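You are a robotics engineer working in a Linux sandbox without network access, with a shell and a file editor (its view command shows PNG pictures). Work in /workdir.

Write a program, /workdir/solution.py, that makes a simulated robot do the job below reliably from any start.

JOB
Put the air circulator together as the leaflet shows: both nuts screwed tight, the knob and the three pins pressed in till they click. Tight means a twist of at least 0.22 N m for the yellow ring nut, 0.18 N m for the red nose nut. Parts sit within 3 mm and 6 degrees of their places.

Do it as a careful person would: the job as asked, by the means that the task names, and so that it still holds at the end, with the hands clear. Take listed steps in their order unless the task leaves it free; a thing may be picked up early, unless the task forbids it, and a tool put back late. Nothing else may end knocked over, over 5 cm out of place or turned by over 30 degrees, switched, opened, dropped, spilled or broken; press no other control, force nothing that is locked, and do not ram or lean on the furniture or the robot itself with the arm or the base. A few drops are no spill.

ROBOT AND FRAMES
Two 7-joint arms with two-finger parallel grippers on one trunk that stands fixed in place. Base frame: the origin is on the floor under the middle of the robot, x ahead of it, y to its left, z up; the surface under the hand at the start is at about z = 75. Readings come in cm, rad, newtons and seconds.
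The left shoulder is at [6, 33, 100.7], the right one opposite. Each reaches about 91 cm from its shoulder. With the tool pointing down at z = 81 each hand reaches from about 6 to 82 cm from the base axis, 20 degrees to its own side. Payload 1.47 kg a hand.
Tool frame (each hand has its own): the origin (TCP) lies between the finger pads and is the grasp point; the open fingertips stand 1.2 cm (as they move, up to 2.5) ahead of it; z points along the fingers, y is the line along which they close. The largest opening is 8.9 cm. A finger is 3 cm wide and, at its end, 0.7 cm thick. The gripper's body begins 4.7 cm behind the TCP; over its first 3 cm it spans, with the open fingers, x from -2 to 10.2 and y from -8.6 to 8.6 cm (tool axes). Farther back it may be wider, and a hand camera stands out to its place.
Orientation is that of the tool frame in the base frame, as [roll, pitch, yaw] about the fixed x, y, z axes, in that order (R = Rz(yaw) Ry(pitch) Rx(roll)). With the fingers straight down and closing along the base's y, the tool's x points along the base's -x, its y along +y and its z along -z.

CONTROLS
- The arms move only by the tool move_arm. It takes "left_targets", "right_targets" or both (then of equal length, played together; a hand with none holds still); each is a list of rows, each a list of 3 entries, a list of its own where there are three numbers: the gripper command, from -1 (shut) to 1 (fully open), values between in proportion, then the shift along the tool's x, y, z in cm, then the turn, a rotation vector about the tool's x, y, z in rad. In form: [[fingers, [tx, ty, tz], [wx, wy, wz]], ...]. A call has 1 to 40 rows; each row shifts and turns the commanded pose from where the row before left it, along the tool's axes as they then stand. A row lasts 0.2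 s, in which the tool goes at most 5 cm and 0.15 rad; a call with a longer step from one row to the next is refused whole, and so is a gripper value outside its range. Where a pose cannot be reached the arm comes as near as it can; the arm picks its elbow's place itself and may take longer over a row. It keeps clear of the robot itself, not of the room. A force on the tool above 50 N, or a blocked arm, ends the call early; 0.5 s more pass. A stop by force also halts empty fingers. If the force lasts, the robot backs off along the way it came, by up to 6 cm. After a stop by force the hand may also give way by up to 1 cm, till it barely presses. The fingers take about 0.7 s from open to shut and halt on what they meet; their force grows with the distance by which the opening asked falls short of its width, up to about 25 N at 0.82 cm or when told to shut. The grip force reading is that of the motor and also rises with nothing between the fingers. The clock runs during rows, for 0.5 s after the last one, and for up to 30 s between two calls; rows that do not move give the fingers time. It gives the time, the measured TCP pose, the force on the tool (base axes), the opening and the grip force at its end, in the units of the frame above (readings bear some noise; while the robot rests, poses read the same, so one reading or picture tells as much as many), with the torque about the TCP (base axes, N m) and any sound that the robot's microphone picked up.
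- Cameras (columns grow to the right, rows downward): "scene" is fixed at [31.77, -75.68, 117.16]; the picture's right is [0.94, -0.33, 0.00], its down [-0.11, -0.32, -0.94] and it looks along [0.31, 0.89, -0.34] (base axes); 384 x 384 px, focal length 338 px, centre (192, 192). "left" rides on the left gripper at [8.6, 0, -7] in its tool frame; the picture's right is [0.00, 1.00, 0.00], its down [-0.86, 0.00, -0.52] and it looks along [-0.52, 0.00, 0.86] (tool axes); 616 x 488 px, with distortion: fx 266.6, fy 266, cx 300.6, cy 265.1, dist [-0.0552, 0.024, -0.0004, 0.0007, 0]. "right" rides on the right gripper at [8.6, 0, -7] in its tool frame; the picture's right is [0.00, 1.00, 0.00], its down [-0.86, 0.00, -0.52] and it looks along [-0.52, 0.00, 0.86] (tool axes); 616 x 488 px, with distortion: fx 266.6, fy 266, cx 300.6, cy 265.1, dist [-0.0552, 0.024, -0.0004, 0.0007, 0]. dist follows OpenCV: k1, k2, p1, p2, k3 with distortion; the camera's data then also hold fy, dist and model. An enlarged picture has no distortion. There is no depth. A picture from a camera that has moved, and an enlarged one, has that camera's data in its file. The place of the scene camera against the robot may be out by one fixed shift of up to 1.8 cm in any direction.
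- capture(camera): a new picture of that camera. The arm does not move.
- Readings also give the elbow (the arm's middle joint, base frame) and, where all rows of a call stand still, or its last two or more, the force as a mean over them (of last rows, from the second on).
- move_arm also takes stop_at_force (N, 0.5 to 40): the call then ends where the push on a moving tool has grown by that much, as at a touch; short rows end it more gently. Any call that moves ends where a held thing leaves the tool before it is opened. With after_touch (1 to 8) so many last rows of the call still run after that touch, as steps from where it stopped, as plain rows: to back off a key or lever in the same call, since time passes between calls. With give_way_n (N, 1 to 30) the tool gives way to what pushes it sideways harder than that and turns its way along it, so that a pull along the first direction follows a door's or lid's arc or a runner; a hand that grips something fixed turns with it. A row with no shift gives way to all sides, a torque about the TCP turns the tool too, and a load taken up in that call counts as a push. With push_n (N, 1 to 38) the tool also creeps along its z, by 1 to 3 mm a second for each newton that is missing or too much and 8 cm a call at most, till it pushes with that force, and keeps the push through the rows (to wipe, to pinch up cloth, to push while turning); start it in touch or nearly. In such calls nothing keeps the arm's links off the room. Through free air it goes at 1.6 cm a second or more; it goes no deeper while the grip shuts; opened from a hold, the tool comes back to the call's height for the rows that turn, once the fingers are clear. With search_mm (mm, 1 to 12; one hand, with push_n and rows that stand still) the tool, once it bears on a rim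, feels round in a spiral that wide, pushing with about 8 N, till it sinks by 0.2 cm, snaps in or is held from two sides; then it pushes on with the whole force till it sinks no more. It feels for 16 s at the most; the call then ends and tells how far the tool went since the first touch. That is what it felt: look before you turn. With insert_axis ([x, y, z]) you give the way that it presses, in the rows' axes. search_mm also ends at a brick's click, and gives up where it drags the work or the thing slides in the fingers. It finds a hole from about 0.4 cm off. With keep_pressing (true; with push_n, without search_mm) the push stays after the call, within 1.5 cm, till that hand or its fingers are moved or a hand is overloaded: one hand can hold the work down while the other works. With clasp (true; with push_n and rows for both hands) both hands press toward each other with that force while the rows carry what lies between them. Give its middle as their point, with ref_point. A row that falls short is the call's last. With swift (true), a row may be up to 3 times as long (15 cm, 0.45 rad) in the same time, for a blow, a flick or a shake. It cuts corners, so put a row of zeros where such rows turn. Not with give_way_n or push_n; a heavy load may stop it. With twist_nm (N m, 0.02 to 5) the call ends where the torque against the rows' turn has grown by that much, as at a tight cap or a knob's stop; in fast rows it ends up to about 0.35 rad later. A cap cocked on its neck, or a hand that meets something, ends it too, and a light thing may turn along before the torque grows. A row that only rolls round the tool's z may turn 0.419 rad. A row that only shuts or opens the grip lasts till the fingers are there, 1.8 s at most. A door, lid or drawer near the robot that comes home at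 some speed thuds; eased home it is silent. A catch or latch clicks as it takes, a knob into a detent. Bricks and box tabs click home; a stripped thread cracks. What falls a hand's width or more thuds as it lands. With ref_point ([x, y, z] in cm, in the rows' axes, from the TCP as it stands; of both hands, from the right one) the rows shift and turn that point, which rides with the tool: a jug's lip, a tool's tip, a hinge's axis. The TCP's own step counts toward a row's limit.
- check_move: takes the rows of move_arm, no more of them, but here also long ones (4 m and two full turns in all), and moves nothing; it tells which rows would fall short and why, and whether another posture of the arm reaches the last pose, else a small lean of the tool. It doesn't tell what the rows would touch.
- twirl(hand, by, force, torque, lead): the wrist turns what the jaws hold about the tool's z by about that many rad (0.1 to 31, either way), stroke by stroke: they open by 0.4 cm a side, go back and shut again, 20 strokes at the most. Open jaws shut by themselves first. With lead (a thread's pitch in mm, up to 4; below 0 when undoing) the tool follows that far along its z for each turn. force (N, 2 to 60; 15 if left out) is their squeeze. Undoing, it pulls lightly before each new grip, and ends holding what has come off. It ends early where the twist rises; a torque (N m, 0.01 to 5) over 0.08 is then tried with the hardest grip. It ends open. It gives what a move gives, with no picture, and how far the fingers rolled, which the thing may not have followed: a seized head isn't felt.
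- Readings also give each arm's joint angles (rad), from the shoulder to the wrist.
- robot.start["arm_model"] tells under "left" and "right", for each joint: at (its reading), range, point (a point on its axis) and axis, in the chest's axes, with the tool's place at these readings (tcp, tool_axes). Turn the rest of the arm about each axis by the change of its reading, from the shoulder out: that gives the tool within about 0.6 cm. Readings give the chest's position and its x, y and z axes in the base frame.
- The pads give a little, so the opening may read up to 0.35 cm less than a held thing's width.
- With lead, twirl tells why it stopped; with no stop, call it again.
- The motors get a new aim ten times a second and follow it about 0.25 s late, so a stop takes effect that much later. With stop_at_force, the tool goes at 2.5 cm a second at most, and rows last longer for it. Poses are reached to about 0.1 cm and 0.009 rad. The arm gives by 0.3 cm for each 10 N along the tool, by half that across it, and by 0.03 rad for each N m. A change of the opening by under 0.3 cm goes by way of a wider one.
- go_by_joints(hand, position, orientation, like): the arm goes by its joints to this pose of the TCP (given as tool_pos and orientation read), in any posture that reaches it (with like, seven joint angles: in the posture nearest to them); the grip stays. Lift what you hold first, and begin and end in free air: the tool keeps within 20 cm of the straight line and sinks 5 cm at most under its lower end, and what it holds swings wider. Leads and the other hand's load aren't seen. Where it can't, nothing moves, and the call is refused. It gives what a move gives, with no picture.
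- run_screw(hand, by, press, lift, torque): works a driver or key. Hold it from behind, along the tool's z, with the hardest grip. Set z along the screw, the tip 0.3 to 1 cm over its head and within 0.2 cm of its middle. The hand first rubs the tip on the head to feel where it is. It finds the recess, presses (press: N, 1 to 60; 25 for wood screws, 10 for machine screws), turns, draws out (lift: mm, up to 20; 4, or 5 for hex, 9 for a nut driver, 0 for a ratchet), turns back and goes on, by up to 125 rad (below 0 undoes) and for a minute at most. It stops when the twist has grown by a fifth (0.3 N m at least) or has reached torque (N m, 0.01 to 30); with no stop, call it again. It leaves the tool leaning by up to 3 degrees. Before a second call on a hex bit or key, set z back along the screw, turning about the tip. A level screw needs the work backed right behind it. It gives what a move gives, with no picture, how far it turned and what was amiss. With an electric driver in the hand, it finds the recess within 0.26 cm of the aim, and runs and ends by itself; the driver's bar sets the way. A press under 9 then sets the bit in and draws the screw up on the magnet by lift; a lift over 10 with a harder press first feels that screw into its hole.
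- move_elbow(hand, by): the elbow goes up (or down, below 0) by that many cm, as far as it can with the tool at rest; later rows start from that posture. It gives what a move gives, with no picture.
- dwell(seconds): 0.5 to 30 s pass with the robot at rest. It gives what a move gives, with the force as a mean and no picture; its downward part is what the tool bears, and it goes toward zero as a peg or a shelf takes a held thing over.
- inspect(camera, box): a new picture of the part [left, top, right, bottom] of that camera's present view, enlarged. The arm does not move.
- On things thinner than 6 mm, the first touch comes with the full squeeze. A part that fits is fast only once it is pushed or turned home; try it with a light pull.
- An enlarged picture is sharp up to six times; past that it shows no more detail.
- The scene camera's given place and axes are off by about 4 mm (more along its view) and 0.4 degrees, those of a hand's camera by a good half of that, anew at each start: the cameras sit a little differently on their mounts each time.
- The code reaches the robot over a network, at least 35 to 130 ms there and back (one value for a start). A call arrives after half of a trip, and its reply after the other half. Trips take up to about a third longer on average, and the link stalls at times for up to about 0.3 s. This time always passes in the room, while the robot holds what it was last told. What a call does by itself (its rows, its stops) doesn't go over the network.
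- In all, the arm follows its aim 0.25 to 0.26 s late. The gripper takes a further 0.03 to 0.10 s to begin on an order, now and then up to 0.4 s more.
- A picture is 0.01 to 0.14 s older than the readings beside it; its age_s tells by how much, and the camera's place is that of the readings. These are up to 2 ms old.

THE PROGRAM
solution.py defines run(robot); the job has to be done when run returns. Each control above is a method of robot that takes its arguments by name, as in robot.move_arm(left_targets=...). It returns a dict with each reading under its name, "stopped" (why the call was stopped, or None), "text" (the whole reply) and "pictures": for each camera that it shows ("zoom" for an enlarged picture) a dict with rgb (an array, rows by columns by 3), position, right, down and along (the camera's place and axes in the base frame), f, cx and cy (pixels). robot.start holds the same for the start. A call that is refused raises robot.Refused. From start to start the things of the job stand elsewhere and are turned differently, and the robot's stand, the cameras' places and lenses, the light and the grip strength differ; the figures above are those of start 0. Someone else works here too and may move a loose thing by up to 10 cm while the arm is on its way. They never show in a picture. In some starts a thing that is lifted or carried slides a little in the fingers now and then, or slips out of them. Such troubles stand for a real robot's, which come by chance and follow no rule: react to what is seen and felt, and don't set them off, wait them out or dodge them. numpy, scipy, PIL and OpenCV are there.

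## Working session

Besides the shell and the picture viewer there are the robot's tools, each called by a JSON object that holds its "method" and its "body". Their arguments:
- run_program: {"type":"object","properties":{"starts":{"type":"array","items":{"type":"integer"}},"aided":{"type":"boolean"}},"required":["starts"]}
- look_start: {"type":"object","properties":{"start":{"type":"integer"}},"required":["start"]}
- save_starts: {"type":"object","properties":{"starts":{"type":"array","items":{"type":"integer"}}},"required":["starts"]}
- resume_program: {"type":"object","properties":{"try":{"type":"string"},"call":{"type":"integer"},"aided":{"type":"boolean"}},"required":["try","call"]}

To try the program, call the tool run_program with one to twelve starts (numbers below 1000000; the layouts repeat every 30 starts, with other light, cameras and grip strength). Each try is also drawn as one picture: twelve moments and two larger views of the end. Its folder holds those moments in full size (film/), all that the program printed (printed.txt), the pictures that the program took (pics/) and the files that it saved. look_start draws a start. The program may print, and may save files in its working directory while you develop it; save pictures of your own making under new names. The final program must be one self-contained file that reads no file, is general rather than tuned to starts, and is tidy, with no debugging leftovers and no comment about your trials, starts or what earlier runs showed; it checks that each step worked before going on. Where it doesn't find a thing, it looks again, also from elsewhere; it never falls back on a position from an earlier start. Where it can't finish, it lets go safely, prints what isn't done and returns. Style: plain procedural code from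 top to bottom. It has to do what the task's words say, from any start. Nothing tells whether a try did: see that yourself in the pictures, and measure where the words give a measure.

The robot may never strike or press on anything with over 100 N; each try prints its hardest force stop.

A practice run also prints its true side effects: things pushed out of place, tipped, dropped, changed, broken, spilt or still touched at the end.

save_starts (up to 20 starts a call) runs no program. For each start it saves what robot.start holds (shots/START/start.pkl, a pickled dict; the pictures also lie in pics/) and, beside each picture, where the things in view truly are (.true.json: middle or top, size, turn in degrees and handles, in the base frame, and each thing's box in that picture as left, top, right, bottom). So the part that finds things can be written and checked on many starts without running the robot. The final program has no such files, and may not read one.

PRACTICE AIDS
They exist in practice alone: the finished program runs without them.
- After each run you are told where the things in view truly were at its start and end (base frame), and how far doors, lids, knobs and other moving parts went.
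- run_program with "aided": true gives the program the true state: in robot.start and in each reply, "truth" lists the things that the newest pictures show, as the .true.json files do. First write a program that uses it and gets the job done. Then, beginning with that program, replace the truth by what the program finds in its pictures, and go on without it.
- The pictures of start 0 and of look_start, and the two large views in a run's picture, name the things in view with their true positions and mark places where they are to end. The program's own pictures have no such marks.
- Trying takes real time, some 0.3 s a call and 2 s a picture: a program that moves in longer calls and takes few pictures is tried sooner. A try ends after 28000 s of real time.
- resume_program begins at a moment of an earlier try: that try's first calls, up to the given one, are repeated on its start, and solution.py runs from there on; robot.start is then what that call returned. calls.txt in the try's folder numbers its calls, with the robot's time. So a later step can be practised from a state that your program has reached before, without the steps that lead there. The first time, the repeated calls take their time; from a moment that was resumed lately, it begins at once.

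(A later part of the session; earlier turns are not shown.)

{"method": "run_program", "body": {"starts": [60,61,64,65,68,35,47,48,49,72,73,75], "aided": true}}

```text
start 60: the program ran to its end; ended at 223 s after 119 calls; force stops 0; side effects: none; picture: runs/031_start60/film.png
truly, at the start (base frame, cm): air circulator base middle [64.6, 11.0, 83.6], turned -90.0 degrees; white rear guard middle [72.3, 34.2, 78.2], turned -88.0 degrees; blue impeller middle [50.9, 34.2, 77.4], turned -71.0 degrees; black front guard middle [72.5, -19.0, 78.6], turned -90.0 degrees; grey speed knob middle [58.2, -13.4, 76.8], turned -72.0 degrees; yellow ring nut middle [47.8, 49.5, 76.6], turned -73.0 degrees; red nose nut middle [50.1, -18.0, 76.9], turned -70.0 degrees; orange push pin middle [48.8, -4.8, 77.2], turned 164.0 degrees; orange push pin middle [59.2, -30.7, 77.2], turned -127.0 degrees; orange push pin middle [57.5, -21.7, 77.2], turned -142.0 degrees; green work board middle [64.0, 11.0, 76.0], turned -90.0 degrees
truly, at the end (base frame, cm): air circulator base middle [64.6, 11.0, 83.6], turned -90.0 degrees; white rear guard middle [66.5, 11.9, 87.2], turned 31.0 degrees; blue impeller middle [50.9, 34.2, 77.4], turned -71.0 degrees; black front guard middle [72.5, -19.0, 78.6], turned -90.0 degrees; grey speed knob middle [54.8, 11.0, 78.8], turned -26.0 degrees; yellow ring nut middle [47.8, 49.5, 76.6], turned -73.0 degrees; red nose nut middle [50.1, -18.0, 76.9], turned -70.0 degrees; orange push pin middle [48.8, -4.8, 77.2], turned 164.0 degrees; orange push pin middle [59.2, -30.7, 77.2], turned -127.0 degrees; orange push pin middle [57.5, -21.7, 77.2], turned -142.0 degrees; base tier left door middle [58.6, 58.7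, 87.1], turned to 0.0 degrees (shut 0.0, open 150.0); base tier front snap bead middle [69.5, 58.9, 96.7], slid to 0.0 (shut 0.0, open 0.4); base tier left side panel middle [46.0, 78.8, 87.2], turned to 90.0 degrees (shut 0.0, open 90.0); base tier door frame middle [69.5, 58.7, 84.6], turned to 90.0 degrees (shut 0.0, open 90.0)
truly, parts that move: base tier left door turns from 0 (shut) to 150 (open) degrees: 0 at the start, 0 to 0 on the way, 0 at the end; base tier left side panel turns from 0 (shut) to 90 (open) degrees: 90 at the start, 90 to 90 on the way, 90 at the end; base tier door frame turns from 0 (shut) to 90 (open) degrees: 90 at the start, 90 to 90 on the way, 90 at the end; base tier right door turns from 0 (shut) to 150 (open) degrees: 0 at the start, 0 to 0 on the way, 0 at the end; base tier front snap bead slides from 0 (shut) to 4 (open) mm: 0 at the start, 0 to 0 on the way, 0 at the end
REFUSED go_by_joints refused: it found no way there; nothing moved
===== rear  ok L+0 x2
Not fitted: ring nut, impeller, nose nut, front guard, pin, pin, pin

start 61: the program ran to its end; ended at 225 s after 106 calls; force stops 0; side effects: none; picture: runs/031_start61/film.png
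truly, at the start (base frame, cm): air circulator base middle [64.6, 6.0, 83.6], turned -90.0 degrees; white rear guard middle [72.5, 36.0, 78.2], turned -90.0 degrees; blue impeller middle [55.8, 25.0, 77.4], turned -90.0 degrees; black front guard middle [69.2, -23.2, 78.6], turned -86.0 degrees; grey speed knob middle [49.6, -35.7, 76.8], turned 95.0 degrees; yellow ring nut middle [45.4, 39.2, 76.6], turned -124.0 degrees; red nose nut middle [61.6, -39.3, 76.4], turned 169.0 degrees; orange push pin middle [63.0, -7.9, 77.2], turned -137.0 degrees; orange push pin middle [50.0, -5.0, 77.2], turned 79.0 degrees; orange push pin middle [49.0, -9.3, 77.2], turned -54.0 degrees; green work board middle [64.0, 6.0, 76.0], turned -90.0 degrees
truly, at the end (base frame, cm): air circulator base middle [64.6, 6.0, 83.6], turned -90.0 degrees; white rear guard middle [68.0, 6.0, 87.2], turned -90.0 degrees; blue impeller middle [55.8, 24.8, 77.4], turned -78.0 degrees; black front guard middle [69.2, -23.2, 78.6], turned -86.0 degrees; grey speed knob middle [54.8, 6.0, 78.8], turned 114.0 degrees; yellow ring nut middle [45.4, 39.2, 76.6], turned -124.0 degrees; red nose nut middle [61.6, -39.3, 76.4], turned 169.0 degrees; orange push pin middle [63.0, -7.9, 77.2], turned -137.0 degrees; orange push pin middle [50.0, -5.0, 77.2], turned 79.0 degrees; orange push pin middle [49.0, -9.3, 77.2], turned -54.0 degrees; base tier left door middle [59.4, 53.1, 87.1], turned to 0.0 degrees (shut 0.0, open 150.0); base tier left snap bead middle [47.1, 73.3, 96.7], slid to 0.0 (shut 0.0, open 0.4); base tier front snap bead middle [70.3, 53.3, 96.7], slid to 0.0 (shut 0.0, open 0.4); base tier left side panel middle [47.0, 73.3, 87.2], turned to 90.0 degrees (shut 0.0, open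 90.0); base tier door frame middle [70.3, 53.1, 84.6], turned to 90.0 degrees (shut 0.0, open 90.0)
truly, parts that move: base tier left door turns from 0 (shut) to 150 (open) degrees: 0 at the start, 0 to 0 on the way, 0 at the end; base tier left side panel turns from 0 (shut) to 90 (open) degrees: 90 at the start, 90 to 90 on the way, 90 at the end; base tier door frame turns from 0 (shut) to 90 (open) degrees: 90 at the start, 90 to 90 on the way, 90 at the end; base tier right door turns from 0 (shut) to 150 (open) degrees: 0 at the start, 0 to 0 on the way, 0 at the end; base tier front snap bead slides from 0 (shut) to 4 (open) mm: 0 at the start, 0 to 0 on the way, 0 at the end; base tier left snap bead slides from 0 (shut) to 4 (open) mm: 0 at the start, 0 to 0 on the way, 0 at the end
===== rear  ok L+0 x2
Not fitted: ring nut, impeller, nose nut, front guard, pin, pin, pin

start 64: the program ran to its end; ended at 529 s after 193 calls; force stops 0; side effects: none; picture: runs/031_start64/film.png
truly, at the start (base frame, cm): air circulator base middle [69.6, 11.0, 83.6], turned -90.0 degrees; white rear guard middle [77.5, 41.0, 78.2], turned -90.0 degrees; blue impeller middle [60.8, 30.0, 77.4], turned -90.0 degrees; black front guard middle [80.2, -27.1, 78.6], turned 150.0 degrees; grey speed knob middle [54.0, -18.1, 76.8], turned 45.0 degrees; yellow ring nut middle [58.1, 50.7, 76.6], turned -78.0 degrees; red nose nut middle [50.8, -2.6, 76.9], turned 84.0 degrees; orange push pin middle [62.2, -34.0, 76.3], turned 66.0 degrees; orange push pin middle [62.6, -20.8, 77.2], turned -25.0 degrees; orange push pin middle [51.3, -8.4, 77.2], turned -110.0 degrees; green work board middle [69.0, 11.0, 76.0], turned -90.0 degrees
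truly, at the end (base frame, cm): air circulator base middle [67.6, 11.2, 83.6], turned -89.0 degrees; white rear guard middle [71.1, 11.1, 87.2], turned -89.0 degrees; blue impeller middle [70.3, 11.4, 88.6], turned -55.0 degrees; black front guard middle [80.2, -27.1, 78.6], turned 150.0 degrees; grey speed knob middle [57.8, 11.1, 78.8], turned 93.0 degrees; yellow ring nut middle [70.0, 11.2, 85.9], turned -48.0 degrees; red nose nut middle [50.8, -2.6, 76.9], turned 84.0 degrees; orange push pin middle [62.2, -34.0, 76.3], turned 66.0 degrees; orange push pin middle [62.6, -20.8, 77.2], turned -25.0 degrees; orange push pin middle [51.3, -8.4, 77.2], turned -110.0 degrees; base tier left door middle [63.6, 58.7, 87.1], turned to 0.0 degrees (shut 0.0, open 150.0); base tier front snap bead middle [74.5, 58.9, 96.7], slid to 0.0 (shut 0.0, open 0.4); base tier left side panel middle [51.0, 78.8, 87.2], turned to 90.0 degrees (shut 0.0, open 90.0)
truly, parts that move: base tier left door turns from 0 (shut) to 150 (open) degrees: 0 at the start, 0 to 0 on the way, 0 at the end; base tier left side panel turns from 0 (shut) to 90 (open) degrees: 90 at the start, 90 to 90 on the way, 90 at the end; base tier door frame turns from 0 (shut) to 90 (open) degrees: 90 at the start, 90 to 90 on the way, 90 at the end; base tier front snap bead slides from 0 (shut) to 4 (open) mm: 0 at the start, 0 to 0 on the way, 0 at the end; base tier right door turns from 0 (shut) to 150 (open) degrees: 0 at the start, 0 to 0 on the way, 0 at the end
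===== rear  ok L+0 x2
===== impel ok L+22 x2
Not fitted: nose nut, front guard, pin, pin, pin

start 65: the program ran to its end; ended at 512 s after 176 calls; force stops 0; side effects: none; picture: runs/031_start65/film.png
truly, at the start (base frame, cm): air circulator base middle [69.6, 11.0, 83.6], turned -90.0 degrees; white rear guard middle [77.5, 41.0, 78.2], turned -90.0 degrees; blue impeller middle [56.5, 32.8, 77.4], turned 68.0 degrees; black front guard middle [78.5, -29.0, 78.6], turned -45.0 degrees; grey speed knob middle [51.6, -14.9, 76.8], turned -132.0 degrees; yellow ring nut middle [57.7, 47.4, 76.6], turned 32.0 degrees; red nose nut middle [63.3, -10.1, 76.9], turned 44.0 degrees; orange push pin middle [51.7, -31.1, 77.2], turned 129.0 degrees; orange push pin middle [57.8, -31.4, 77.2], turned 64.0 degrees; orange push pin middle [49.2, -22.3, 77.2], turned -119.0 degrees
truly, at the end (base frame, cm): air circulator base middle [67.9, 11.2, 83.6], turned -90.0 degrees; white rear guard middle [71.3, 11.2, 87.2], turned -90.0 degrees; blue impeller middle [69.9, 11.3, 88.6], turned 78.0 degrees; black front guard middle [78.5, -29.0, 78.6], turned -45.0 degrees; grey speed knob middle [58.1, 11.2, 78.8], turned -139.0 degrees; yellow ring nut middle [70.3, 11.3, 85.9], turned -40.0 degrees; red nose nut middle [63.3, -10.1, 76.9], turned 44.0 degrees; orange push pin middle [51.7, -31.1, 77.2], turned 129.0 degrees; orange push pin middle [57.8, -31.4, 77.2], turned 64.0 degrees; orange push pin middle [49.2, -22.3, 77.2], turned -119.0 degrees; base tier left door middle [63.6, 58.7, 87.1], turned to 0.0 degrees (shut 0.0, open 150.0); base tier front snap bead middle [74.5, 58.9, 96.7], slid to 0.0 (shut 0.0, open 0.4); base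 tier left side panel middle [51.0, 78.8, 87.2], turned to 90.0 degrees (shut 0.0, open 90.0)
truly, parts that move: base tier left door turns from 0 (shut) to 150 (open) degrees: 0 at the start, 0 to 0 on the way, 0 at the end; base tier left side panel turns from 0 (shut) to 90 (open) degrees: 90 at the start, 90 to 90 on the way, 90 at the end; base tier door frame turns from 0 (shut) to 90 (open) degrees: 90 at the start, 90 to 90 on the way, 90 at the end; base tier front snap bead slides from 0 (shut) to 4 (open) mm: 0 at the start, 0 to 0 on the way, 0 at the end; base tier right door turns from 0 (shut) to 150 (open) degrees: 0 at the start, 0 to 0 on the way, 0 at the end
===== impel ok L+15 x2
Not fitted: nose nut, front guard, pin, pin, pin

start 68: the program ran to its end; ended at 783 s after 259 calls; force stops 0; side effects: none; picture: runs/031_start68/film.png
truly, at the start (base frame, cm): air circulator base middle [69.6, 11.0, 83.6], turned -90.0 degrees; white rear guard middle [77.5, 41.0, 78.2], turned -90.0 degrees; blue impeller middle [60.8, 30.0, 77.4], turned -90.0 degrees; black front guard middle [83.5, -23.1, 78.6], turned -81.0 degrees; grey speed knob middle [64.8, -28.1, 76.8], turned -179.0 degrees; yellow ring nut middle [57.2, 47.9, 76.6], turned 26.0 degrees; red nose nut middle [52.6, 15.3, 76.9], turned 123.0 degrees; orange push pin middle [54.0, -5.7, 77.2], turned 79.0 degrees; orange push pin middle [54.2, 3.2, 77.2], turned -170.0 degrees; orange push pin middle [65.2, -2.4, 77.2], turned 20.0 degrees; base tier left door middle [65.0, 57.6, 87.1], turned to 0.0 degrees (shut 0.0, open 150.0); base tier front snap bead middle [75.9, 57.9, 96.7], slid to 0.0 (shut 0.0, open 0.4); green work board middle [69.0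, 11.0, 76.0], turned -90.0 degrees; base tier door frame middle [75.9, 57.7, 84.6], turned to 90.0 degrees (shut 0.0, open 90.0)
truly, at the end (base frame, cm): air circulator base middle [67.6, 11.0, 83.6], turned -90.0 degrees; white rear guard middle [71.0, 11.1, 87.2], turned -90.0 degrees; blue impeller middle [70.3, 11.0, 88.6], turned -107.0 degrees; black front guard middle [71.3, 11.0, 91.8], turned -90.0 degrees; grey speed knob middle [57.8, 11.0, 78.8], turned -140.0 degrees; yellow ring nut middle [70.0, 11.0, 85.9], turned -46.0 degrees; red nose nut middle [70.0, 11.0, 91.1], turned 147.0 degrees; orange push pin middle [54.0, -5.7, 77.2], turned 79.0 degrees; orange push pin middle [54.2, 3.2, 77.2], turned -170.0 degrees; orange push pin middle [65.2, -2.4, 77.2], turned 20.0 degrees; base tier left door middle [65.0, 57.6, 87.1], turned to 0.0 degrees (shut 0.0, open 150.0); base tier front snap bead middle [75.9, 57.9, 96.7], slid to 0.0 (shut 0.0, open 0.4); base tier left side panel middle [52.4, 77.7, 87.2], turned to 90.0 degrees (shut 0.0, open 90.0)
truly, parts that move: base tier left door turns from 0 (shut) to 150 (open) degrees: 0 at the start, 0 to 0 on the way, 0 at the end; base tier front snap bead slides from 0 (shut) to 4 (open) mm: 0 at the start, 0 to 0 on the way, 0 at the end; base tier door frame turns from 0 (shut) to 90 (open) degrees: 90 at the start, 90 to 90 on the way, 90 at the end; base tier left side panel turns from 0 (shut) to 90 (open) degrees: 90 at the start, 90 to 90 on the way, 90 at the end; base tier right door turns from 0 (shut) to 150 (open) degrees: 0 at the start, 0 to 0 on the way, 0 at the end
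===== front ok L+15 x2
Not fitted: pin, pin, pin

start 35: the program ran to its end; ended at 1040 s after 341 calls; force stops 0; side effects: none; picture: runs/031_start35/film.png
truly, at the start (base frame, cm): air circulator base middle [69.6, 11.0, 83.6], turned -90.0 degrees; white rear guard middle [77.5, 41.0, 78.2], turned -90.0 degrees; blue impeller middle [56.5, 32.8, 77.4], turned 68.0 degrees; black front guard middle [78.5, -29.0, 78.6], turned -45.0 degrees; grey speed knob middle [51.6, -14.9, 76.8], turned -132.0 degrees; yellow ring nut middle [57.7, 47.4, 76.6], turned 32.0 degrees; red nose nut middle [63.3, -10.1, 76.9], turned 44.0 degrees; orange push pin middle [51.7, -31.1, 77.2], turned 129.0 degrees; orange push pin middle [57.8, -31.4, 77.2], turned 64.0 degrees; orange push pin middle [49.2, -22.3, 77.2], turned -119.0 degrees; green work board middle [69.0, 11.0, 76.0], turned -90.0 degrees
truly, at the end (base frame, cm): air circulator base middle [67.6, 11.0, 83.6], turned -90.0 degrees; white rear guard middle [71.0, 11.0, 87.2], turned -90.0 degrees; blue impeller middle [69.7, 11.2, 88.6], turned 50.0 degrees; black front guard middle [69.5, 11.9, 91.8], turned 31.0 degrees; grey speed knob middle [57.8, 11.0, 78.8], turned -136.0 degrees; yellow ring nut middle [70.0, 11.1, 85.9], turned -49.0 degrees; red nose nut middle [70.0, 11.1, 91.1], turned 48.0 degrees; orange push pin middle [65.0, 2.2, 90.0], turned 48.0 degrees; orange push pin middle [64.9, 19.7, 90.0], turned -130.0 degrees; base tier left door middle [63.6, 58.7, 87.1], turned to 0.0 degrees (shut 0.0, open 150.0); base tier front snap bead middle [74.5, 58.9, 96.7], slid to 0.0 (shut 0.0, open 0.4); base tier left side panel middle [51.0, 78.8, 87.2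], turned to 90.0 degrees (shut 0.0, open 90.0)
truly, parts that move: base tier left door turns from 0 (shut) to 150 (open) degrees: 0 at the start, 0 to 0 on the way, 0 at the end; base tier front snap bead slides from 0 (shut) to 4 (open) mm: 0 at the start, 0 to 0 on the way, 0 at the end; base tier left side panel turns from 0 (shut) to 90 (open) degrees: 90 at the start, 90 to 90 on the way, 90 at the end; base tier door frame turns from 0 (shut) to 90 (open) degrees: 90 at the start, 90 to 90 on the way, 90 at the end; base tier right door turns from 0 (shut) to 150 (open) degrees: 0 at the start, 0 to 0 on the way, 0 at the end
The air circulator is assembled.

start 47: the program ran to its end; ended at 904 s after 313 calls; force stops 0; side effects: none; picture: runs/031_start47/film.png
truly, at the start (base frame, cm): air circulator base middle [64.6, 11.0, 83.6], turned -90.0 degrees; white rear guard middle [72.5, 41.0, 78.2], turned -90.0 degrees; blue impeller middle [55.8, 30.0, 77.4], turned -90.0 degrees; black front guard middle [72.7, -14.7, 78.6], turned 175.0 degrees; grey speed knob middle [51.0, -4.0, 76.8], turned 166.0 degrees; yellow ring nut middle [46.8, 48.6, 76.6], turned 135.0 degrees; red nose nut middle [50.0, -17.9, 76.9], turned 148.0 degrees; orange push pin middle [46.5, 11.6, 77.2], turned 139.0 degrees; orange push pin middle [46.0, -4.7, 77.2], turned -21.0 degrees; orange push pin middle [52.9, -32.8, 77.2], turned -7.0 degrees; green work board middle [64.0, 11.0, 76.0], turned -90.0 degrees; base tier left door middle [58.6, 58.7, 87.1], turned to 0.0 degrees (shut 0.0, open 150.0); base tier door frame middle [69.5, 58.7, 84.6], turned to 90.0 degrees (shut 0.0, open 90.0)
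truly, at the end (base frame, cm): air circulator base middle [64.6, 11.0, 83.6], turned -90.0 degrees; white rear guard middle [68.1, 11.0, 87.2], turned -90.0 degrees; blue impeller middle [67.4, 10.9, 88.6], turned -109.0 degrees; black front guard middle [66.6, 10.2, 91.8], turned 150.0 degrees; grey speed knob middle [54.8, 11.0, 78.8], turned 137.0 degrees; yellow ring nut middle [67.0, 11.0, 85.9], turned 85.0 degrees; red nose nut middle [67.0, 11.0, 91.1], turned 127.0 degrees; orange push pin middle [62.1, 19.8, 90.0], turned 132.0 degrees; orange push pin middle [77.2, 10.9, 90.0], turned 28.0 degrees; orange push pin middle [62.0, 2.3, 90.0], turned 53.0 degrees; base tier left door middle [58.6, 58.7, 87.1], turned to 0.0 degrees (shut 0.0, open 150.0); base tier front snap bead middle [69.5, 58.9, 96.7], slid to 0.0 (shut 0.0, open 0.4); base tier left side panel middle [46.0, 78.8, 87.2], turned to 90.0 degrees (shut 0.0, open 90.0); base tier door frame middle [69.5, 58.7, 84.6], turned to 90.0 degrees (shut 0.0, open 90.0)
truly, parts that move: base tier left door turns from 0 (shut) to 150 (open) degrees: 0 at the start, 0 to 0 on the way, 0 at the end; base tier door frame turns from 0 (shut) to 90 (open) degrees: 90 at the start, 90 to 90 on the way, 90 at the end; base tier left side panel turns from 0 (shut) to 90 (open) degrees: 90 at the start, 90 to 90 on the way, 90 at the end; base tier right door turns from 0 (shut) to 150 (open) degrees: 0 at the start, 0 to 0 on the way, 0 at the end; base tier front snap bead slides from 0 (shut) to 4 (open) mm: 0 at the start, 0 to 0 on the way, 0 at the end
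===== knob ok L+0 x2
The air circulator is assembled.

start 48: the program ran to its end; ended at 1330 s after 481 calls; force stops 0; side effects: none; picture: runs/031_start48/film.png
truly, at the start (base frame, cm): air circulator base middle [64.6, 1.0, 83.6], turned -90.0 degrees; white rear guard middle [72.5, 31.0, 78.2], turned -90.0 degrees; blue impeller middle [53.4, 37.8, 77.4], turned -94.0 degrees; black front guard middle [72.5, -29.0, 78.6], turned -90.0 degrees; grey speed knob middle [48.5, -18.2, 76.8], turned -146.0 degrees; yellow ring nut middle [68.3, 15.5, 76.6], turned 88.0 degrees; red nose nut middle [48.7, 8.8, 76.9], turned -8.0 degrees; orange push pin middle [51.0, -23.6, 77.2], turned -165.0 degrees; orange push pin middle [46.4, -39.7, 77.2], turned 72.0 degrees; orange push pin middle [59.4, -25.7, 77.2], turned 39.0 degrees; green work board middle [64.0, 1.0, 76.0], turned -90.0 degrees
truly, at the end (base frame, cm): air circulator base middle [63.5, 1.1, 83.6], turned -90.0 degrees; white rear guard middle [66.9, 1.0, 87.2], turned -90.0 degrees; blue impeller middle [66.0, 0.8, 88.6], turned -154.0 degrees; black front guard middle [66.9, 1.1, 91.8], turned -90.0 degrees; grey speed knob middle [53.7, 1.1, 78.8], turned -144.0 degrees; yellow ring nut middle [65.9, 1.1, 85.9], turned -37.0 degrees; red nose nut middle [65.9, 1.1, 91.1], turned 22.0 degrees; orange push pin middle [60.8, 9.8, 90.0], turned -162.0 degrees; orange push pin middle [60.8, -7.7, 90.0], turned 104.0 degrees; base tier left snap bead middle [46.2, 68.8, 96.7], slid to 0.0 (shut 0.0, open 0.4); base tier left door middle [58.6, 48.7, 87.1], turned to 0.0 degrees (shut 0.0, open 150.0); base tier left side panel middle [46.0, 68.8, 87.2], turned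 to 90.0 degrees (shut 0.0, open 90.0); base tier front snap bead middle [69.5, 48.9, 96.7], slid to 0.0 (shut 0.0, open 0.4); base tier door frame middle [69.5, 48.7, 84.6], turned to 90.0 degrees (shut 0.0, open 90.0)
truly, parts that move: base tier left door turns from 0 (shut) to 150 (open) degrees: 0 at the start, 0 to 0 on the way, 0 at the end; base tier left side panel turns from 0 (shut) to 90 (open) degrees: 90 at the start, 90 to 90 on the way, 90 at the end; base tier front snap bead slides from 0 (shut) to 4 (open) mm: 0 at the start, 0 to 0 on the way, 0 at the end; base tier door frame turns from 0 (shut) to 90 (open) degrees: 90 at the start, 90 to 90 on the way, 90 at the end; base tier right door turns from 0 (shut) to 150 (open) degrees: 0 at the start, 0 to 0 on the way, 0 at the end; base tier left snap bead slides from 0 (shut) to 4 (open) mm: 0 at the start, 0 to 0 on the way, 0 at the end
REFUSED go_by_joints refused: it found no way there; nothing moved
REFUSED go_by_joints refused: it found no way there; nothing moved
===== pin ok R+30 x14
===== pin ok R+46 x3
The air circulator is assembled.

start 49: the program ran to its end; ended at 1606 s after 649 calls; force stops 0; side effects: none; picture: runs/031_start49/film.png
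truly, at the start (base frame, cm): air circulator base middle [59.6, 1.0, 83.6], turned -90.0 degrees; white rear guard middle [67.5, 31.0, 78.2], turned -90.0 degrees; blue impeller middle [50.8, 20.0, 77.4], turned -90.0 degrees; black front guard middle [74.7, -31.7, 78.6], turned 179.0 degrees; grey speed knob middle [43.8, -36.5, 76.8], turned 170.0 degrees; yellow ring nut middle [41.0, 41.4, 76.6], turned -10.0 degrees; red nose nut middle [41.5, -8.8, 76.9], turned 81.0 degrees; orange push pin middle [48.4, -21.7, 77.2], turned 133.0 degrees; orange push pin middle [44.9, -25.2, 77.2], turned 31.0 degrees; orange push pin middle [53.9, -26.1, 77.2], turned -5.0 degrees; green work board middle [59.0, 1.0, 76.0], turned -90.0 degrees; base tier left door middle [53.9, 48.8, 87.1], turned to 0.0 degrees (shut 0.0, open 150.0)
truly, at the end (base frame, cm): air circulator base middle [59.6, 1.0, 83.6], turned -90.0 degrees; white rear guard middle [61.6, 0.1, 87.2], turned 150.0 degrees; blue impeller middle [62.3, 1.0, 88.6], turned -109.0 degrees; black front guard middle [61.5, 0.1, 91.8], turned 150.0 degrees; grey speed knob middle [49.8, 0.9, 78.8], turned -145.0 degrees; yellow ring nut middle [62.0, 1.0, 85.9], turned 18.0 degrees; red nose nut middle [62.0, 1.0, 91.1], turned 79.0 degrees; orange push pin middle [57.0, 9.8, 90.0], turned -137.0 degrees; orange push pin middle [46.7, -11.3, 77.2], turned -134.0 degrees; base tier left door middle [53.9, 48.8, 87.1], turned to 0.0 degrees (shut 0.0, open 150.0); base tier left snap bead middle [42.1, 69.3, 96.7], slid to 0.0 (shut 0.0, open 0.4); base tier front snap bead middle [64.8, 48.7, 96.7], slid to 0.0 (shut 0.0, open 0.4); base tier left side panel middle [41.9, 69.3, 87.2], turned to 90.0 degrees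 (shut 0.0, open 90.0); base tier door frame middle [64.8, 48.5, 84.6], turned to 90.0 degrees (shut 0.0, open 90.0)
truly, parts that move: base tier left door turns from 0 (shut) to 150 (open) degrees: 0 at the start, 0 to 0 on the way, 0 at the end; base tier left side panel turns from 0 (shut) to 90 (open) degrees: 90 at the start, 90 to 90 on the way, 90 at the end; base tier door frame turns from 0 (shut) to 90 (open) degrees: 90 at the start, 90 to 90 on the way, 90 at the end; base tier right door turns from 0 (shut) to 150 (open) degrees: 0 at the start, 0 to 0 on the way, 0 at the end; base tier front snap bead slides from 0 (shut) to 4 (open) mm: 0 at the start, 0 to 0 on the way, 0 at the end; base tier left snap bead slides from 0 (shut) to 4 (open) mm: 0 at the start, 0 to 0 on the way, 0 at the end
===== pin ok L+15 x2
===== pin FAILED L+175 x27
Not fitted: pin

start 72: the program ran to its end; ended at 973 s after 338 calls; force stops 0; side effects: none; picture: runs/031_start72/film.png
truly, at the start (base frame, cm): air circulator base middle [69.6, 11.0, 83.6], turned -90.0 degrees; white rear guard middle [77.5, 41.0, 78.2], turned -90.0 degrees; blue impeller middle [57.5, 35.6, 77.4], turned -91.0 degrees; black front guard middle [77.3, -24.3, 78.6], turned -2.0 degrees; grey speed knob middle [50.1, 13.9, 76.8], turned 68.0 degrees; yellow ring nut middle [53.6, 52.2, 76.6], turned -10.0 degrees; red nose nut middle [55.0, -14.2, 76.9], turned 12.0 degrees; orange push pin middle [50.2, -6.0, 77.2], turned -92.0 degrees; orange push pin middle [62.5, -23.4, 77.2], turned 44.0 degrees; orange push pin middle [59.7, -41.1, 75.8], turned 172.0 degrees; green work board middle [69.0, 11.0, 76.0], turned -90.0 degrees; base tier left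 door middle [63.2, 59.0, 87.1], turned to 0.0 degrees (shut 0.0, open 150.0)
truly, at the end (base frame, cm): air circulator base middle [67.5, 11.2, 83.6], turned -90.0 degrees; white rear guard middle [70.9, 11.2, 87.2], turned -90.0 degrees; blue impeller middle [70.2, 11.1, 88.6], turned -117.0 degrees; black front guard middle [69.4, 12.1, 91.8], turned 30.0 degrees; grey speed knob middle [57.7, 11.1, 78.8], turned 45.0 degrees; yellow ring nut middle [69.9, 11.2, 85.9], turned -97.0 degrees; red nose nut middle [69.9, 11.2, 91.1], turned 18.0 degrees; orange push pin middle [64.9, 19.9, 90.0], turned -118.0 degrees; orange push pin middle [64.8, 2.4, 90.0], turned -147.0 degrees; base tier left door middle [63.2, 59.0, 87.1], turned to 0.0 degrees (shut 0.0, open 150.0); base tier front snap bead middle [74.1, 59.1, 96.7], slid to 0.0 (shut 0.0, open 0.4)
truly, parts that move: base tier left door turns from 0 (shut) to 150 (open) degrees: 0 at the start, 0 to 0 on the way, 0 at the end; base tier front snap bead slides from 0 (shut) to 4 (open) mm: 0 at the start, 0 to 0 on the way, 0 at the end; base tier door frame turns from 0 (shut) to 90 (open) degrees: 90 at the start, 90 to 90 on the way, 90 at the end; base tier right door turns from 0 (shut) to 150 (open) degrees: 0 at the start, 0 to 0 on the way, 0 at the end; base tier left side panel turns from 0 (shut) to 90 (open) degrees: 90 at the start, 90 to 90 on the way, 90 at the end
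REFUSED go_by_joints refused: it found no way there; nothing moved
The air circulator is assembled.

start 73: the program ran to its end; ended at 926 s after 312 calls; force stops 0; side effects: none; picture: runs/031_start73/film.png
truly, at the start (base frame, cm): air circulator base middle [64.2, 4.5, 83.6], turned -90.0 degrees; white rear guard middle [72.2, 34.5, 78.2], turned -90.0 degrees; blue impeller middle [55.4, 23.5, 77.4], turned -90.0 degrees; black front guard middle [74.6, -33.5, 78.6], turned -32.0 degrees; grey speed knob middle [49.8, -17.6, 76.8], turned -15.0 degrees; yellow ring nut middle [46.2, 42.5, 76.6], turned 58.0 degrees; red nose nut middle [46.2, -31.0, 76.9], turned 42.0 degrees; orange push pin middle [50.0, -10.2, 77.2], turned -178.0 degrees; orange push pin middle [49.6, -37.1, 77.2], turned 150.0 degrees; orange push pin middle [46.2, -8.9, 77.2], turned -60.0 degrees; green work board middle [63.6, 4.5, 76.0], turned -90.0 degrees
truly, at the end (base frame, cm): air circulator base middle [64.2, 4.5, 83.6], turned -90.0 degrees; white rear guard middle [67.5, 4.5, 87.2], turned -90.0 degrees; blue impeller middle [66.9, 4.4, 88.6], turned -118.0 degrees; black front guard middle [66.0, 5.4, 91.8], turned 30.0 degrees; grey speed knob middle [54.4, 4.5, 78.8], turned 1.0 degrees; yellow ring nut middle [66.6, 4.5, 85.9], turned 2.0 degrees; red nose nut middle [66.6, 4.5, 91.1], turned 61.0 degrees; orange push pin middle [61.5, -4.3, 90.0], turned -180.0 degrees; orange push pin middle [61.5, 13.2, 90.0], turned -82.0 degrees; base tier left door middle [61.0, 52.8, 87.1], turned to 0.0 degrees (shut 0.0, open 150.0); base tier left snap bead middle [48.2, 72.7, 96.7], slid to 0.0 (shut 0.0, open 0.4); base tier left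 side panel middle [48.1, 72.7, 87.2], turned to 90.0 degrees (shut 0.0, open 90.0); base tier front snap bead middle [71.9, 53.3, 96.7], slid to 0.0 (shut 0.0, open 0.4); base tier door frame middle [71.9, 53.1, 84.6], turned to 90.0 degrees (shut 0.0, open 90.0)
truly, parts that move: base tier left door turns from 0 (shut) to 150 (open) degrees: 0 at the start, 0 to 0 on the way, 0 at the end; base tier left side panel turns from 0 (shut) to 90 (open) degrees: 90 at the start, 90 to 90 on the way, 90 at the end; base tier door frame turns from 0 (shut) to 90 (open) degrees: 90 at the start, 90 to 90 on the way, 90 at the end; base tier right door turns from 0 (shut) to 150 (open) degrees: 0 at the start, 0 to 0 on the way, 0 at the end; base tier front snap bead slides from 0 (shut) to 4 (open) mm: 0 at the start, 0 to 0 on the way, 0 at the end; base tier left snap bead slides from 0 (shut) to 4 (open) mm: 0 at the start, 0 to 0 on the way, 0 at the end
===== knob ok R+0 x2
The air circulator is assembled.

start 75: the program ran to its end; ended at 980 s after 325 calls; force stops 0; side effects: none; picture: runs/031_start75/film.png
truly, at the start (base frame, cm): air circulator base middle [64.6, 6.0, 83.6], turned -90.0 degrees; white rear guard middle [72.5, 36.0, 78.2], turned -90.0 degrees; blue impeller middle [52.2, 29.9, 77.4], turned -98.0 degrees; black front guard middle [75.3, -31.3, 78.6], turned -102.0 degrees; grey speed knob middle [47.4, -2.6, 76.8], turned 109.0 degrees; yellow ring nut middle [46.1, 43.9, 76.6], turned -83.0 degrees; red nose nut middle [47.7, -13.9, 76.9], turned -34.0 degrees; orange push pin middle [49.4, 4.0, 77.2], turned 93.0 degrees; orange push pin middle [46.3, -25.3, 77.2], turned -84.0 degrees; orange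 push pin middle [50.3, -28.3, 77.2], turned 131.0 degrees; green work board middle [64.0, 6.0, 76.0], turned -90.0 degrees
truly, at the end (base frame, cm): air circulator base middle [64.6, 6.0, 83.6], turned -90.0 degrees; white rear guard middle [68.1, 6.0, 87.2], turned -90.0 degrees; blue impeller middle [67.3, 5.8, 88.6], turned -130.0 degrees; black front guard middle [68.1, 6.0, 91.8], turned -89.0 degrees; grey speed knob middle [54.8, 6.0, 78.8], turned 106.0 degrees; yellow ring nut middle [67.0, 6.0, 85.9], turned -119.0 degrees; red nose nut middle [67.0, 6.0, 91.1], turned -27.0 degrees; orange push pin middle [61.9, 14.8, 90.0], turned 4.0 degrees; orange push pin middle [62.0, -2.7, 90.0], turned -167.0 degrees; base tier left door middle [63.3, 52.8, 87.1], turned to 0.0 degrees (shut 0.0, open 150.0); base tier left snap bead middle [50.9, 72.9, 96.7], slid to 0.0 (shut 0.0, open 0.4); base tier left side panel middle [50.7, 72.9, 87.2], turned to 90.0 degrees (shut 0.0, open 90.0); base tier front snap bead middle [74.2, 53.1, 96.7], slid to 0.0 (shut 0.0, open 0.4)
truly, parts that move: base tier left door turns from 0 (shut) to 150 (open) degrees: 0 at the start, 0 to 0 on the way, 0 at the end; base tier left side panel turns from 0 (shut) to 90 (open) degrees: 90 at the start, 90 to 90 on the way, 90 at the end; base tier door frame turns from 0 (shut) to 90 (open) degrees: 90 at the start, 90 to 90 on the way, 90 at the end; base tier right door turns from 0 (shut) to 150 (open) degrees: 0 at the start, 0 to 0 on the way, 0 at the end; base tier front snap bead slides from 0 (shut) to 4 (open) mm: 0 at the start, 0 to 0 on the way, 0 at the end; base tier left snap bead slides from 0 (shut) to 4 (open) mm: 0 at the start, 0 to 0 on the way, 0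 at the end
The air circulator is assembled.
```

```bash
cd /workdir; cat dev/lg dev/sm; awk '/===== pin 1/{f=1} f' runs/031_start49/log.txt | grep -v "move_ \|go_by" | cut -c1-210 | head -150
```

```text
#!/bin/bash
# lg run [all]: the log without the plain moves
f=/workdir/runs/$1/log.txt
if [ -z "$2" ]; then grep -v -E "^ *[0-9]+ +[0-9.]+ +(move_|go_by).*J[-0-9.,]+ *$" $f | grep -v -E "[<>] (look_at_fan|find_part)|> (inspect_seat|pick_up|insert)" | sed -E 's/ +/ /g; s/\[ /[/g; s/ \]/]/g' | cut -c1-${W:-210}
else awk -v a=$2 -v b=${3:-99999} '$1>=a && $1<=b' $f | sed -E 's/ +/ /g; s/\[ /[/g; s/ \]/]/g' | cut -c1-${W:-230}; fi
#!/bin/bash
# sm run: only what is unusual
W=260 /workdir/dev/lg $1 | python3 -c "
import sys,re
for l in sys.stdin:
    l=re.sub(r'moved \[[^]]*\] |J[-0-9.,]+ | yaw -?[0-9]+ tilt',' ',l.rstrip()); keep=False
    m=re.search(r'fit#.* score ([0-9.]+)',l)
    if m:
        e=re.search(r'err \[([^]]*)\]',l); e=[abs(float(x)) for x in e[1].split()] if e else [0]
        keep=float(m[1])<.5 or max(e)>.27
    elif re.search(r'=====.*(FAILED| x[0-9])|SHORT|heard: (pop|thud|cra)|< (insert|tighten) False|< pick_up None|set_down|move_aside|NONE|False\)|twirl.*(hard|nothing)|force|blocked|left the tool|gave up|plan.*[LR][-+][1-9]|stop=(5|9|12).*STOP|sear=',l): keep=True
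    if keep: print(re.sub(' +',' ',l).replace('it sank and bears again, or is held from two sides','SANK')[:${W:-200}])
"
 262  801.8 ===== pin 1
 262  801.8 > find_part pin [72.07  1.06 88.68] 0
 265  809.0   chart pin:54/-26=0.92,45/-25=0.88
 269  821.0   fit#48 fit_round_part pin score 0.76 [ 45.02 -25.17  75.98] moved [0.25 0.09 0.08] tilt 2.8 yaw 0.0 | err [0.06 0.02 0.08] yaw 121 tilt 0
 269  821.0 < find_part [ 44.94 -25.18  75.9 ]
 269  821.0   plan pin L+22 grip [-0.08  0.05  4.5 ] roll 0.5>0.4 stretch 55>59 
 269  821.0 > pick_up left pin [ 44.94 -25.18  75.9 ] [-0.08  0.05  4.5 ]
 273  833.8   fit#49 pick_up pin score 0.62 [ 44.82 -25.22  75.9 ] moved [-0.12 -0.04  0.  ] tilt 0.1 yaw -176.8 | err [-0.08 -0.02  0.  ] yaw 121 tilt 0
 277  839.4 < pick_up [-1.79 -0.    4.24]
 277  839.4 > insert left pin [-1.79 -0.    4.24] [72.07  1.06 88.68]
 278  841.3 < insert False
 278  841.3 > set_down left pin [-1.79 -0.    4.24] [ 46.75 -11.25  75.9 ]
 280  845.4 < set_down None
 280  845.4 > inspect_seat pin 1 False
 280  845.4 > look_at_fan [72.07  1.06 90.53]
 286  856.9   fit#50 track_fan front guard score 0.67 [62.01  1.08 89.03] moved [ 0.01 -0.   -0.07] tilt 0.0 yaw -0.1 | err [-0.04 -0.07 -0.07] yaw 240 tilt 0
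 286  856.9 < look_at_fan ..
 286  856.9   fit#51 inspect_seat pin score 0.27 [72.13  0.93 87.78] moved [ 0.04 -0.14 -0.9 ] tilt 5.3 yaw 0.1 | err [15.05 -8.79 -0.92] yaw -47 tilt 2
 286  856.9 < inspect_seat (None, False)
 286  856.9 > find_part pin [72.08  1.06 88.68] 1
 290  869.8   chart pin:45/-26=0.93,54/-26=0.89
 294  879.3   fit#52 fit_round_part pin score 0.83 [ 45.07 -25.62  76.13] moved [ 0.26 -0.1   0.23] tilt 0.7 yaw -0.0 | err [ 0.17 -0.2   0.23] yaw 124 tilt 0
 294  879.3 < find_part [ 45.07 -25.59  75.9 ]
 294  879.3   plan pin L+15 grip [-0.43 -0.12  4.43] roll -0.3>0.4 stretch 57>62 
 294  879.3 > pick_up left pin [ 45.07 -25.59  75.9 ] [-0.43 -0.12  4.43]
 297  889.9   fit#53 pick_up pin score 0.71 [ 44.79 -25.3   75.93] moved [-0.27  0.29  0.03] tilt 0.1 yaw 90.5 | err [-0.11  0.1   0.03] yaw 124 tilt 0
 301  895.6 < pick_up [-1.56 -0.    4.2 ]
 301  895.6 > insert left pin [-1.56 -0.    4.2 ] [72.08  1.06 88.68]
 303  900.0   fit#54 measure_in_hand pin score 0.79 [72.27  1.14 91.59] moved [ 0.13 -0.05  0.1 ] tilt 0.9 yaw 179.6 | err [-0.05 -0.06  0.09] yaw 198 tilt 2
 310  909.6 < insert True
 312  912.8 > inspect_seat pin 1 True
 312  912.8 > look_at_fan [72.08  1.06 90.53]
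 318  918.5   fit#55 track_fan front guard score 0.68 [61.93  1.   89.08] moved [-0.09 -0.09 -0.02] tilt 0.0 yaw 0.1 | err [-0.12 -0.05 -0.02] yaw 240 tilt 0
 318  918.5 < look_at_fan ..
 318  918.5   fit#56 inspect_seat pin score 0.76 [72.02  0.98 88.71] moved [ 0.02 -0.02  0.03] tilt 0.6 yaw 0.0 | err [-0.17 -0.01  0.11] yaw 198 tilt 1
 318  918.5 < inspect_seat ([72.02  0.98 88.71], True)
 318  918.5 ===== pin ok L+15 x2
 318  918.5 ===== pin 2
 318  918.5 > find_part pin [56.9  -7.73 88.68] 0
 321  922.8   chart pin:54/-26=0.86
 325  931.6   fit#57 fit_round_part pin score 0.75 [ 53.82 -26.04  75.92] moved [0.05 0.24 0.02] tilt 2.9 yaw 0.0 | err [-0.02  0.03  0.02] yaw 85 tilt 0
 325  931.6 < find_part [ 53.9  -26.08  75.9 ]
 325  931.6   plan pin R+0 grip [-0.78 -0.45  4.12] roll -0.1>0.6 stretch 40>51 
 325  931.6 > pick_up right pin [ 53.9  -26.08  75.9 ] [-0.78 -0.45  4.12]
 327  936.2   fit#58 pick_up pin score 0.77 [ 53.91 -26.2   75.93] moved [ 0.02 -0.12  0.03] tilt 0.1 yaw -28.9 | err [ 0.01 -0.1   0.03] yaw 85 tilt 0
 330  940.8 < pick_up [ 0.98 -0.    4.22]
 330  940.8 > insert right pin [ 0.98 -0.    4.22] [56.9  -7.73 88.68]
 331  943.8 < insert False
 331  943.8 > set_down right pin [ 0.98 -0.    4.22] [ 46.5  -11.25  75.9 ]
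 333  947.9 < set_down None
 333  947.9 > inspect_seat pin 2 False
 333  947.9 > look_at_fan [56.9  -7.73 90.53]
 342  961.1   fit#59 track_fan front guard score 0.65 [62.02  0.97 89.08] moved [ 0.1  -0.02 -0.02] tilt 0.0 yaw -0.0 | err [-0.03 -0.08 -0.02] yaw 240 tilt 0
 342  961.1 < look_at_fan ..
 342  961.1   fit#60 inspect_seat pin score 0.24 [56.81 -7.72 87.84] moved [-0.18  0.03 -0.84] tilt 0.5 yaw -0.0 | err [-0.2   5.69 11.94] yaw 25 tilt 180
 342  961.1 < inspect_seat (None, False)
 342  961.1 > find_part pin [56.99 -7.75 88.68] 1
 345  965.5   chart pin:57/-14=0.56,56/-12=0.27
 349  972.8   fit#61 fit_round_part pin score 0.54 [ 56.87 -13.52  74.88] moved [ 0.22  0.12 -1.02] tilt 3.1 yaw -0.0 | err [-0.06 -0.09 -1.02] yaw 25 tilt 180
 349  972.8   fit#62 fit_round_part pin score 0.58 [ 56.88 -13.48  74.8 ] moved [ 0.22  0.16 -1.1 ] tilt 3.8 yaw -59.4 | err [-0.04 -0.07 -1.1 ] yaw 25 tilt 180
 349  972.8   fit#63 <genexpr> pin foot score 0.75 [ 57.04 -13.47  78.38] moved [-0.07 -0.01  0.07] tilt 176.6 yaw -59.4 
 349  972.8   fit#64 right_way_round pin score 0.69 [ 57.04 -13.47  78.35] moved [-0.07 -0.01  0.04] tilt 177.8 yaw -59.4 | err [-0.01 -0.08  2.45] yaw 25 tilt 180
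 349  972.8 < find_part [ 56.97 -13.48  78.5 ]
 349  972.8   plan pin NONE
 349  972.8 > move_aside pin [ 56.97 -13.48  78.5 ]
 349  972.8   plan pin R+165 grip [ 0.15  0.56 -0.39] roll -1.5>-1.3 stretch 48>41 lean 15>15 goal tilt 180
 349  972.8 > pick_up right pin [ 56.97 -13.48  78.5 ] [ 0.15  0.56 -0.39]
 351  986.3   fit#65 pick_up pin score 0.68 [ 56.97 -13.53  78.52] moved [-0.01 -0.05  0.02] tilt 179.9 yaw 10.5 | err [-0.03 -0.13  2.62] yaw 25 tilt 180
 358  994.2 < pick_up [-0.46 -0.    0.51]
 358  994.2 > set_down right pin [-0.46 -0.    0.51] [ 46.5  -11.25  78.9 ]
 360 1001.2   fit#66 measure_in_hand pin score 0.76 [ 46.37 -11.53  81.9 ] moved [ 0.09 -0.2  -0.08] tilt 174.8 yaw 90.0 | err [ 0.07 -0.01  2.5 ] yaw 179 tilt 179
 364 1008.3 < set_down None
 364 1008.3 < move_aside None
 364 1008.3 > find_part pin [56.99 -7.75 88.68] 2
 369 1015.4   chart pin:46/-11=0.65,46/-10=0.28
 373 1025.2   fit#67 fit_round_part pin score 0.79 [ 46.7  -11.4   75.12] moved [ 0.06 -0.28  0.39] tilt 0.1 yaw 0.0 | err [ 0.1  -0.2  -0.78] yaw 179 tilt 180
 373 1025.2   fit#68 <genexpr> pin foot score 0.77 [ 46.63 -11.31  78.65] moved [-0.07  0.08  0.02] tilt 178.9 yaw -0.0 
 373 1025.2   fit#69 right_way_round pin score 0.83 [ 46.69 -11.35  78.63] moved [-0.01  0.04  0.  ] tilt 179.2 yaw 0.0 | err [ 0.09 -0.17  2.73] yaw 179 tilt 180
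 373 1025.2 < find_part [ 46.69 -11.38  78.5 ]
 373 1025.2   plan pin NONE
 373 1025.2 > move_aside pin [ 46.69 -11.38  78.5 ]
 373 1025.2   plan pin L-175 grip [ 0.09 -0.15 -0.21] roll 0.2>0.0 stretch 50>50 lean 5>5 goal tilt 180
 373 1025.2 > pick_up left pin [ 46.69 -11.38  78.5 ] [ 0.09 -0.15 -0.21]
 376 1038.5   fit#70 pick_up pin score 0.62 [ 46.51 -11.26  78.51] moved [-0.18  0.12  0.01] tilt 180.0 yaw 85.4 | err [-0.09 -0.06  2.61] yaw 179 tilt 180
 381 1044.7 < pick_up [0.21 0.   0.23]
 381 1044.7 > set_down left pin [0.21 0.   0.23] [ 46.5  -11.25  78.9 ]
 383 1046.5   fit#71 measure_in_hand pin score 0.80 [ 46.22 -11.19  81.61] moved [-0.28  0.24 -0.19] tilt 175.5 yaw -44.8 | err [-0.21  0.14  2.31] yaw 169 tilt 180
 387 1053.9 < set_down None
 387 1053.9 < move_aside None
 387 1053.9 > find_part pin [56.99 -7.75 88.68] 3
 391 1060.5   chart pin:46/-11=0.58,46/-10=0.29
 395 1070.2   fit#72 fit_round_part pin score 0.79 [ 46.8  -11.4   75.09] moved [ 0.28 -0.31  0.45] tilt 0.3 yaw -0.0 | err [ 0.11 -0.2  -0.81] yaw 169 tilt 180
 395 1070.2   fit#73 <genexpr> pin foot score 0.76 [ 46.74 -11.3   78.61] moved [-0.08  0.09  0.  ] tilt 179.4 yaw 0.0 
 395 1070.2   fit#74 right_way_round pin score 0.84 [ 46.8  -11.37  78.62] moved [-0.02  0.02  0.02] tilt 179.4 yaw 0.0 | err [ 0.1  -0.18  2.72] yaw 169 tilt 180
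 395 1070.2 < find_part [ 46.81 -11.39  78.5 ]
 395 1070.2   plan pin NONE
 395 1070.2 > move_aside pin [ 46.81 -11.39  78.5 ]
 395 1070.2   plan pin L-175 grip [ 0.15  0.09 -0.21] roll -0.9>0.0 stretch 51>50 lean 5>5 goal tilt 180
 395 1070.2 > pick_up left pin [ 46.81 -11.39  78.5 ] [ 0.15  0.09 -0.21]
 399 1084.8   fit#75 pick_up pin score 0.62 [ 46.61 -11.08  78.51] moved [-0.2   0.3   0.01] tilt 180.0 yaw 110.1 | err [-0.09  0.11  2.61] yaw 169 tilt 180
 405 1092.4 < pick_up [0.07 0.   0.27]
 405 1092.4 > set_down left pin [0.07 0.   0.27] [ 46.5  -11.25  78.9 ]
 407 1095.5   fit#76 measure_in_hand pin score 0.81 [ 46.2  -10.96  81.44] moved [-0.19  0.09 -0.19] tilt 175.7 yaw -45.4 | err [-0.21  0.1   2.44] yaw 223 tilt 179
 412 1103.5 < set_down None
 412 1103.5 < move_aside None
 412 1103.5 > find_part pin [56.99 -7.75 88.68] 4
 416 1109.7   chart pin:46/-11=0.53,46/-10=0.28
 420 1119.3   fit#77 fit_round_part pin score 0.79 [ 46.83 -11.44  75.1 ] moved [ 0.23 -0.2   0.46] tilt 0.5 yaw -0.0 | err [ 0.14 -0.13 -0.8 ] yaw 223 tilt 180
 420 1119.3   fit#78 <genexpr> pin foot score 0.79 [ 46.79 -11.33  78.63] moved [-0.07  0.09  0.01] tilt 178.9 yaw -0.0 
 420 1119.3   fit#79 right_way_round pin score 0.85 [ 46.83 -11.4   78.63] moved [-0.03  0.03  0.01] tilt 179.3 yaw -0.0 | err [ 0.13 -0.11  2.73] yaw 223 tilt 180
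 420 1119.3 < find_part [ 46.83 -11.42  78.5 ]
 420 1119.3   plan pin NONE
 420 1119.3 > move_aside pin [ 46.83 -11.42  78.5 ]
 420 1119.3   plan pin L-175 grip [-0.08 -0.31 -0.26] roll -1.9>0.0 stretch 53>51 lean 5>5 goal tilt 180
 420 1119.3 > pick_up left pin [ 46.83 -11.42  78.5 ] [-0.08 -0.31 -0.26]
 423 1132.3   fit#80 pick_up pin score 0.63 [ 46.68 -11.09  78.51] moved [-0.15  0.33  0.01] tilt 180.0 yaw 100.7 | err [-0.02  0.21  2.61] yaw 223 tilt 180
 429 1139.8 < pick_up [-0.34 -0.    0.22]
 429 1139.8 > set_down left pin [-0.34 -0.    0.22] [ 46.5  -11.25  78.9 ]
 431 1144.8   fit#81 measure_in_hand pin score 0.80 [ 46.12 -11.27  81.69] moved [-0.26  0.1  -0.12] tilt 175.5 yaw -45.1 | err [-0.19  0.1   2.39] yaw -28 tilt 178
 436 1152.8 < set_down None
 436 1152.8 < move_aside None
 436 1152.8 > find_part pin [56.99 -7.75 88.68] 5
 441 1160.8   chart pin:47/-11=0.57,46/-10=0.24
 445 1171.7   fit#82 fit_round_part pin score 0.78 [ 46.74 -11.27  75.15] moved [ 0.13 -0.    0.49] tilt 0.3 yaw 0.0 | err [ 0.04  0.03 -0.75] yaw -28 tilt 180
 445 1171.7   fit#83 <genexpr> pin foot score 0.71 [ 46.75 -11.27  78.57] moved [ 0.   -0.01 -0.09] tilt 178.7 yaw 0.0 
 445 1171.7   fit#84 right_way_round pin score 0.84 [ 46.72 -11.25  78.66] moved [-0.02  0.01 -0.01] tilt 179.3 yaw 0.0 | err [0.04 0.04 2.76] yaw -28 tilt 180
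 445 1171.7 < find_part [ 46.74 -11.27  78.5 ]
 445 1171.7   plan pin NONE
 445 1171.7 > move_aside pin [ 46.74 -11.27  78.5 ]
 445 1171.7   plan pin L+175 grip [-0.15 -0.09 -0.21] roll -0.3>0.0 stretch 55>55 lean 5>5 goal tilt 180
 445 1171.7 > pick_up left pin [ 46.74 -11.27  78.5 ] [-0.15 -0.09 -0.21]
 449 1191.7   fit#85 pick_up pin score 0.58 [ 46.65 -11.29  78.51] moved [-0.1  -0.02  0.01] tilt 180.0 yaw 147.3 | err [-0.05  0.01  2.61] yaw -28 tilt 180
 455 1199.1 < pick_up [-0.08 -0.    0.28]
 455 1199.1 > set_down left pin [-0.08 -0.    0.28] [ 46.5  -11.25  78.9 ]
 457 1201.1   fit#86 measure_in_hand pin score 0.79 [ 46.25 -10.97  81.63] moved [-0.28  0.17 -0.11] tilt 174.6 yaw -45.4 | err [-0.25  0.15  2.43] yaw -11 tilt 180
 462 1209.1 < set_down None
 462 1209.1 < move_aside None
 462 1209.1 > find_part pin [56.99 -7.75 88.68] 6
 466 1215.5   chart pin:46/-11=0.52,46/-10=0.33
 470 1224.6   fit#87 fit_round_part pin score 0.79 [ 46.7  -11.17  75.17] moved [0.16 0.01 0.43] tilt 0.2 yaw 0.0 | err [ 0.    0.04 -0.73] yaw -10 tilt 180
 470 1224.6   fit#88 <genexpr> pin foot score 0.75 [ 46.71 -11.17  78.6 ] moved [ 0.01 -0.02 -0.08] tilt 179.4 yaw 0.0 
 470 1224.6   fit#89 right_way_round pin score 0.83 [ 46.68 -11.15  78.67] moved [-0.02 -0.   -0.01] tilt 179.4 yaw 0.0 | err [-0.    0.04  2.77] yaw -10 tilt 180
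 470 1224.6 < find_part [ 46.7  -11.16  78.5 ]
 470 1224.6   plan pin NONE
 470 1224.6 > move_aside pin [ 46.7  -11.16  78.5 ]
 470 1224.6   plan pin L+175 grip [ 0.17 -0.04 -0.21] roll -2.4>0.0 stretch 51>55 lean 5>5 goal tilt 180
 470 1224.6 > pick_up left pin [ 46.7  -11.16  78.5 ] [ 0.17 -0.04 -0.21]
 473 1241.1   fit#90 pick_up pin score 0.61 [ 46.73 -11.03  78.51] moved [0.03 0.13 0.01] tilt 180.0 yaw 162.4 | err [0.03 0.17 2.61] yaw -10 tilt 180
 478 1247.7 < pick_up [-0.07 -0.    0.29]
 478 1247.7 > set_down left pin [-0.07 -0.    0.29] [ 46.5  -11.25  78.9 ]
```

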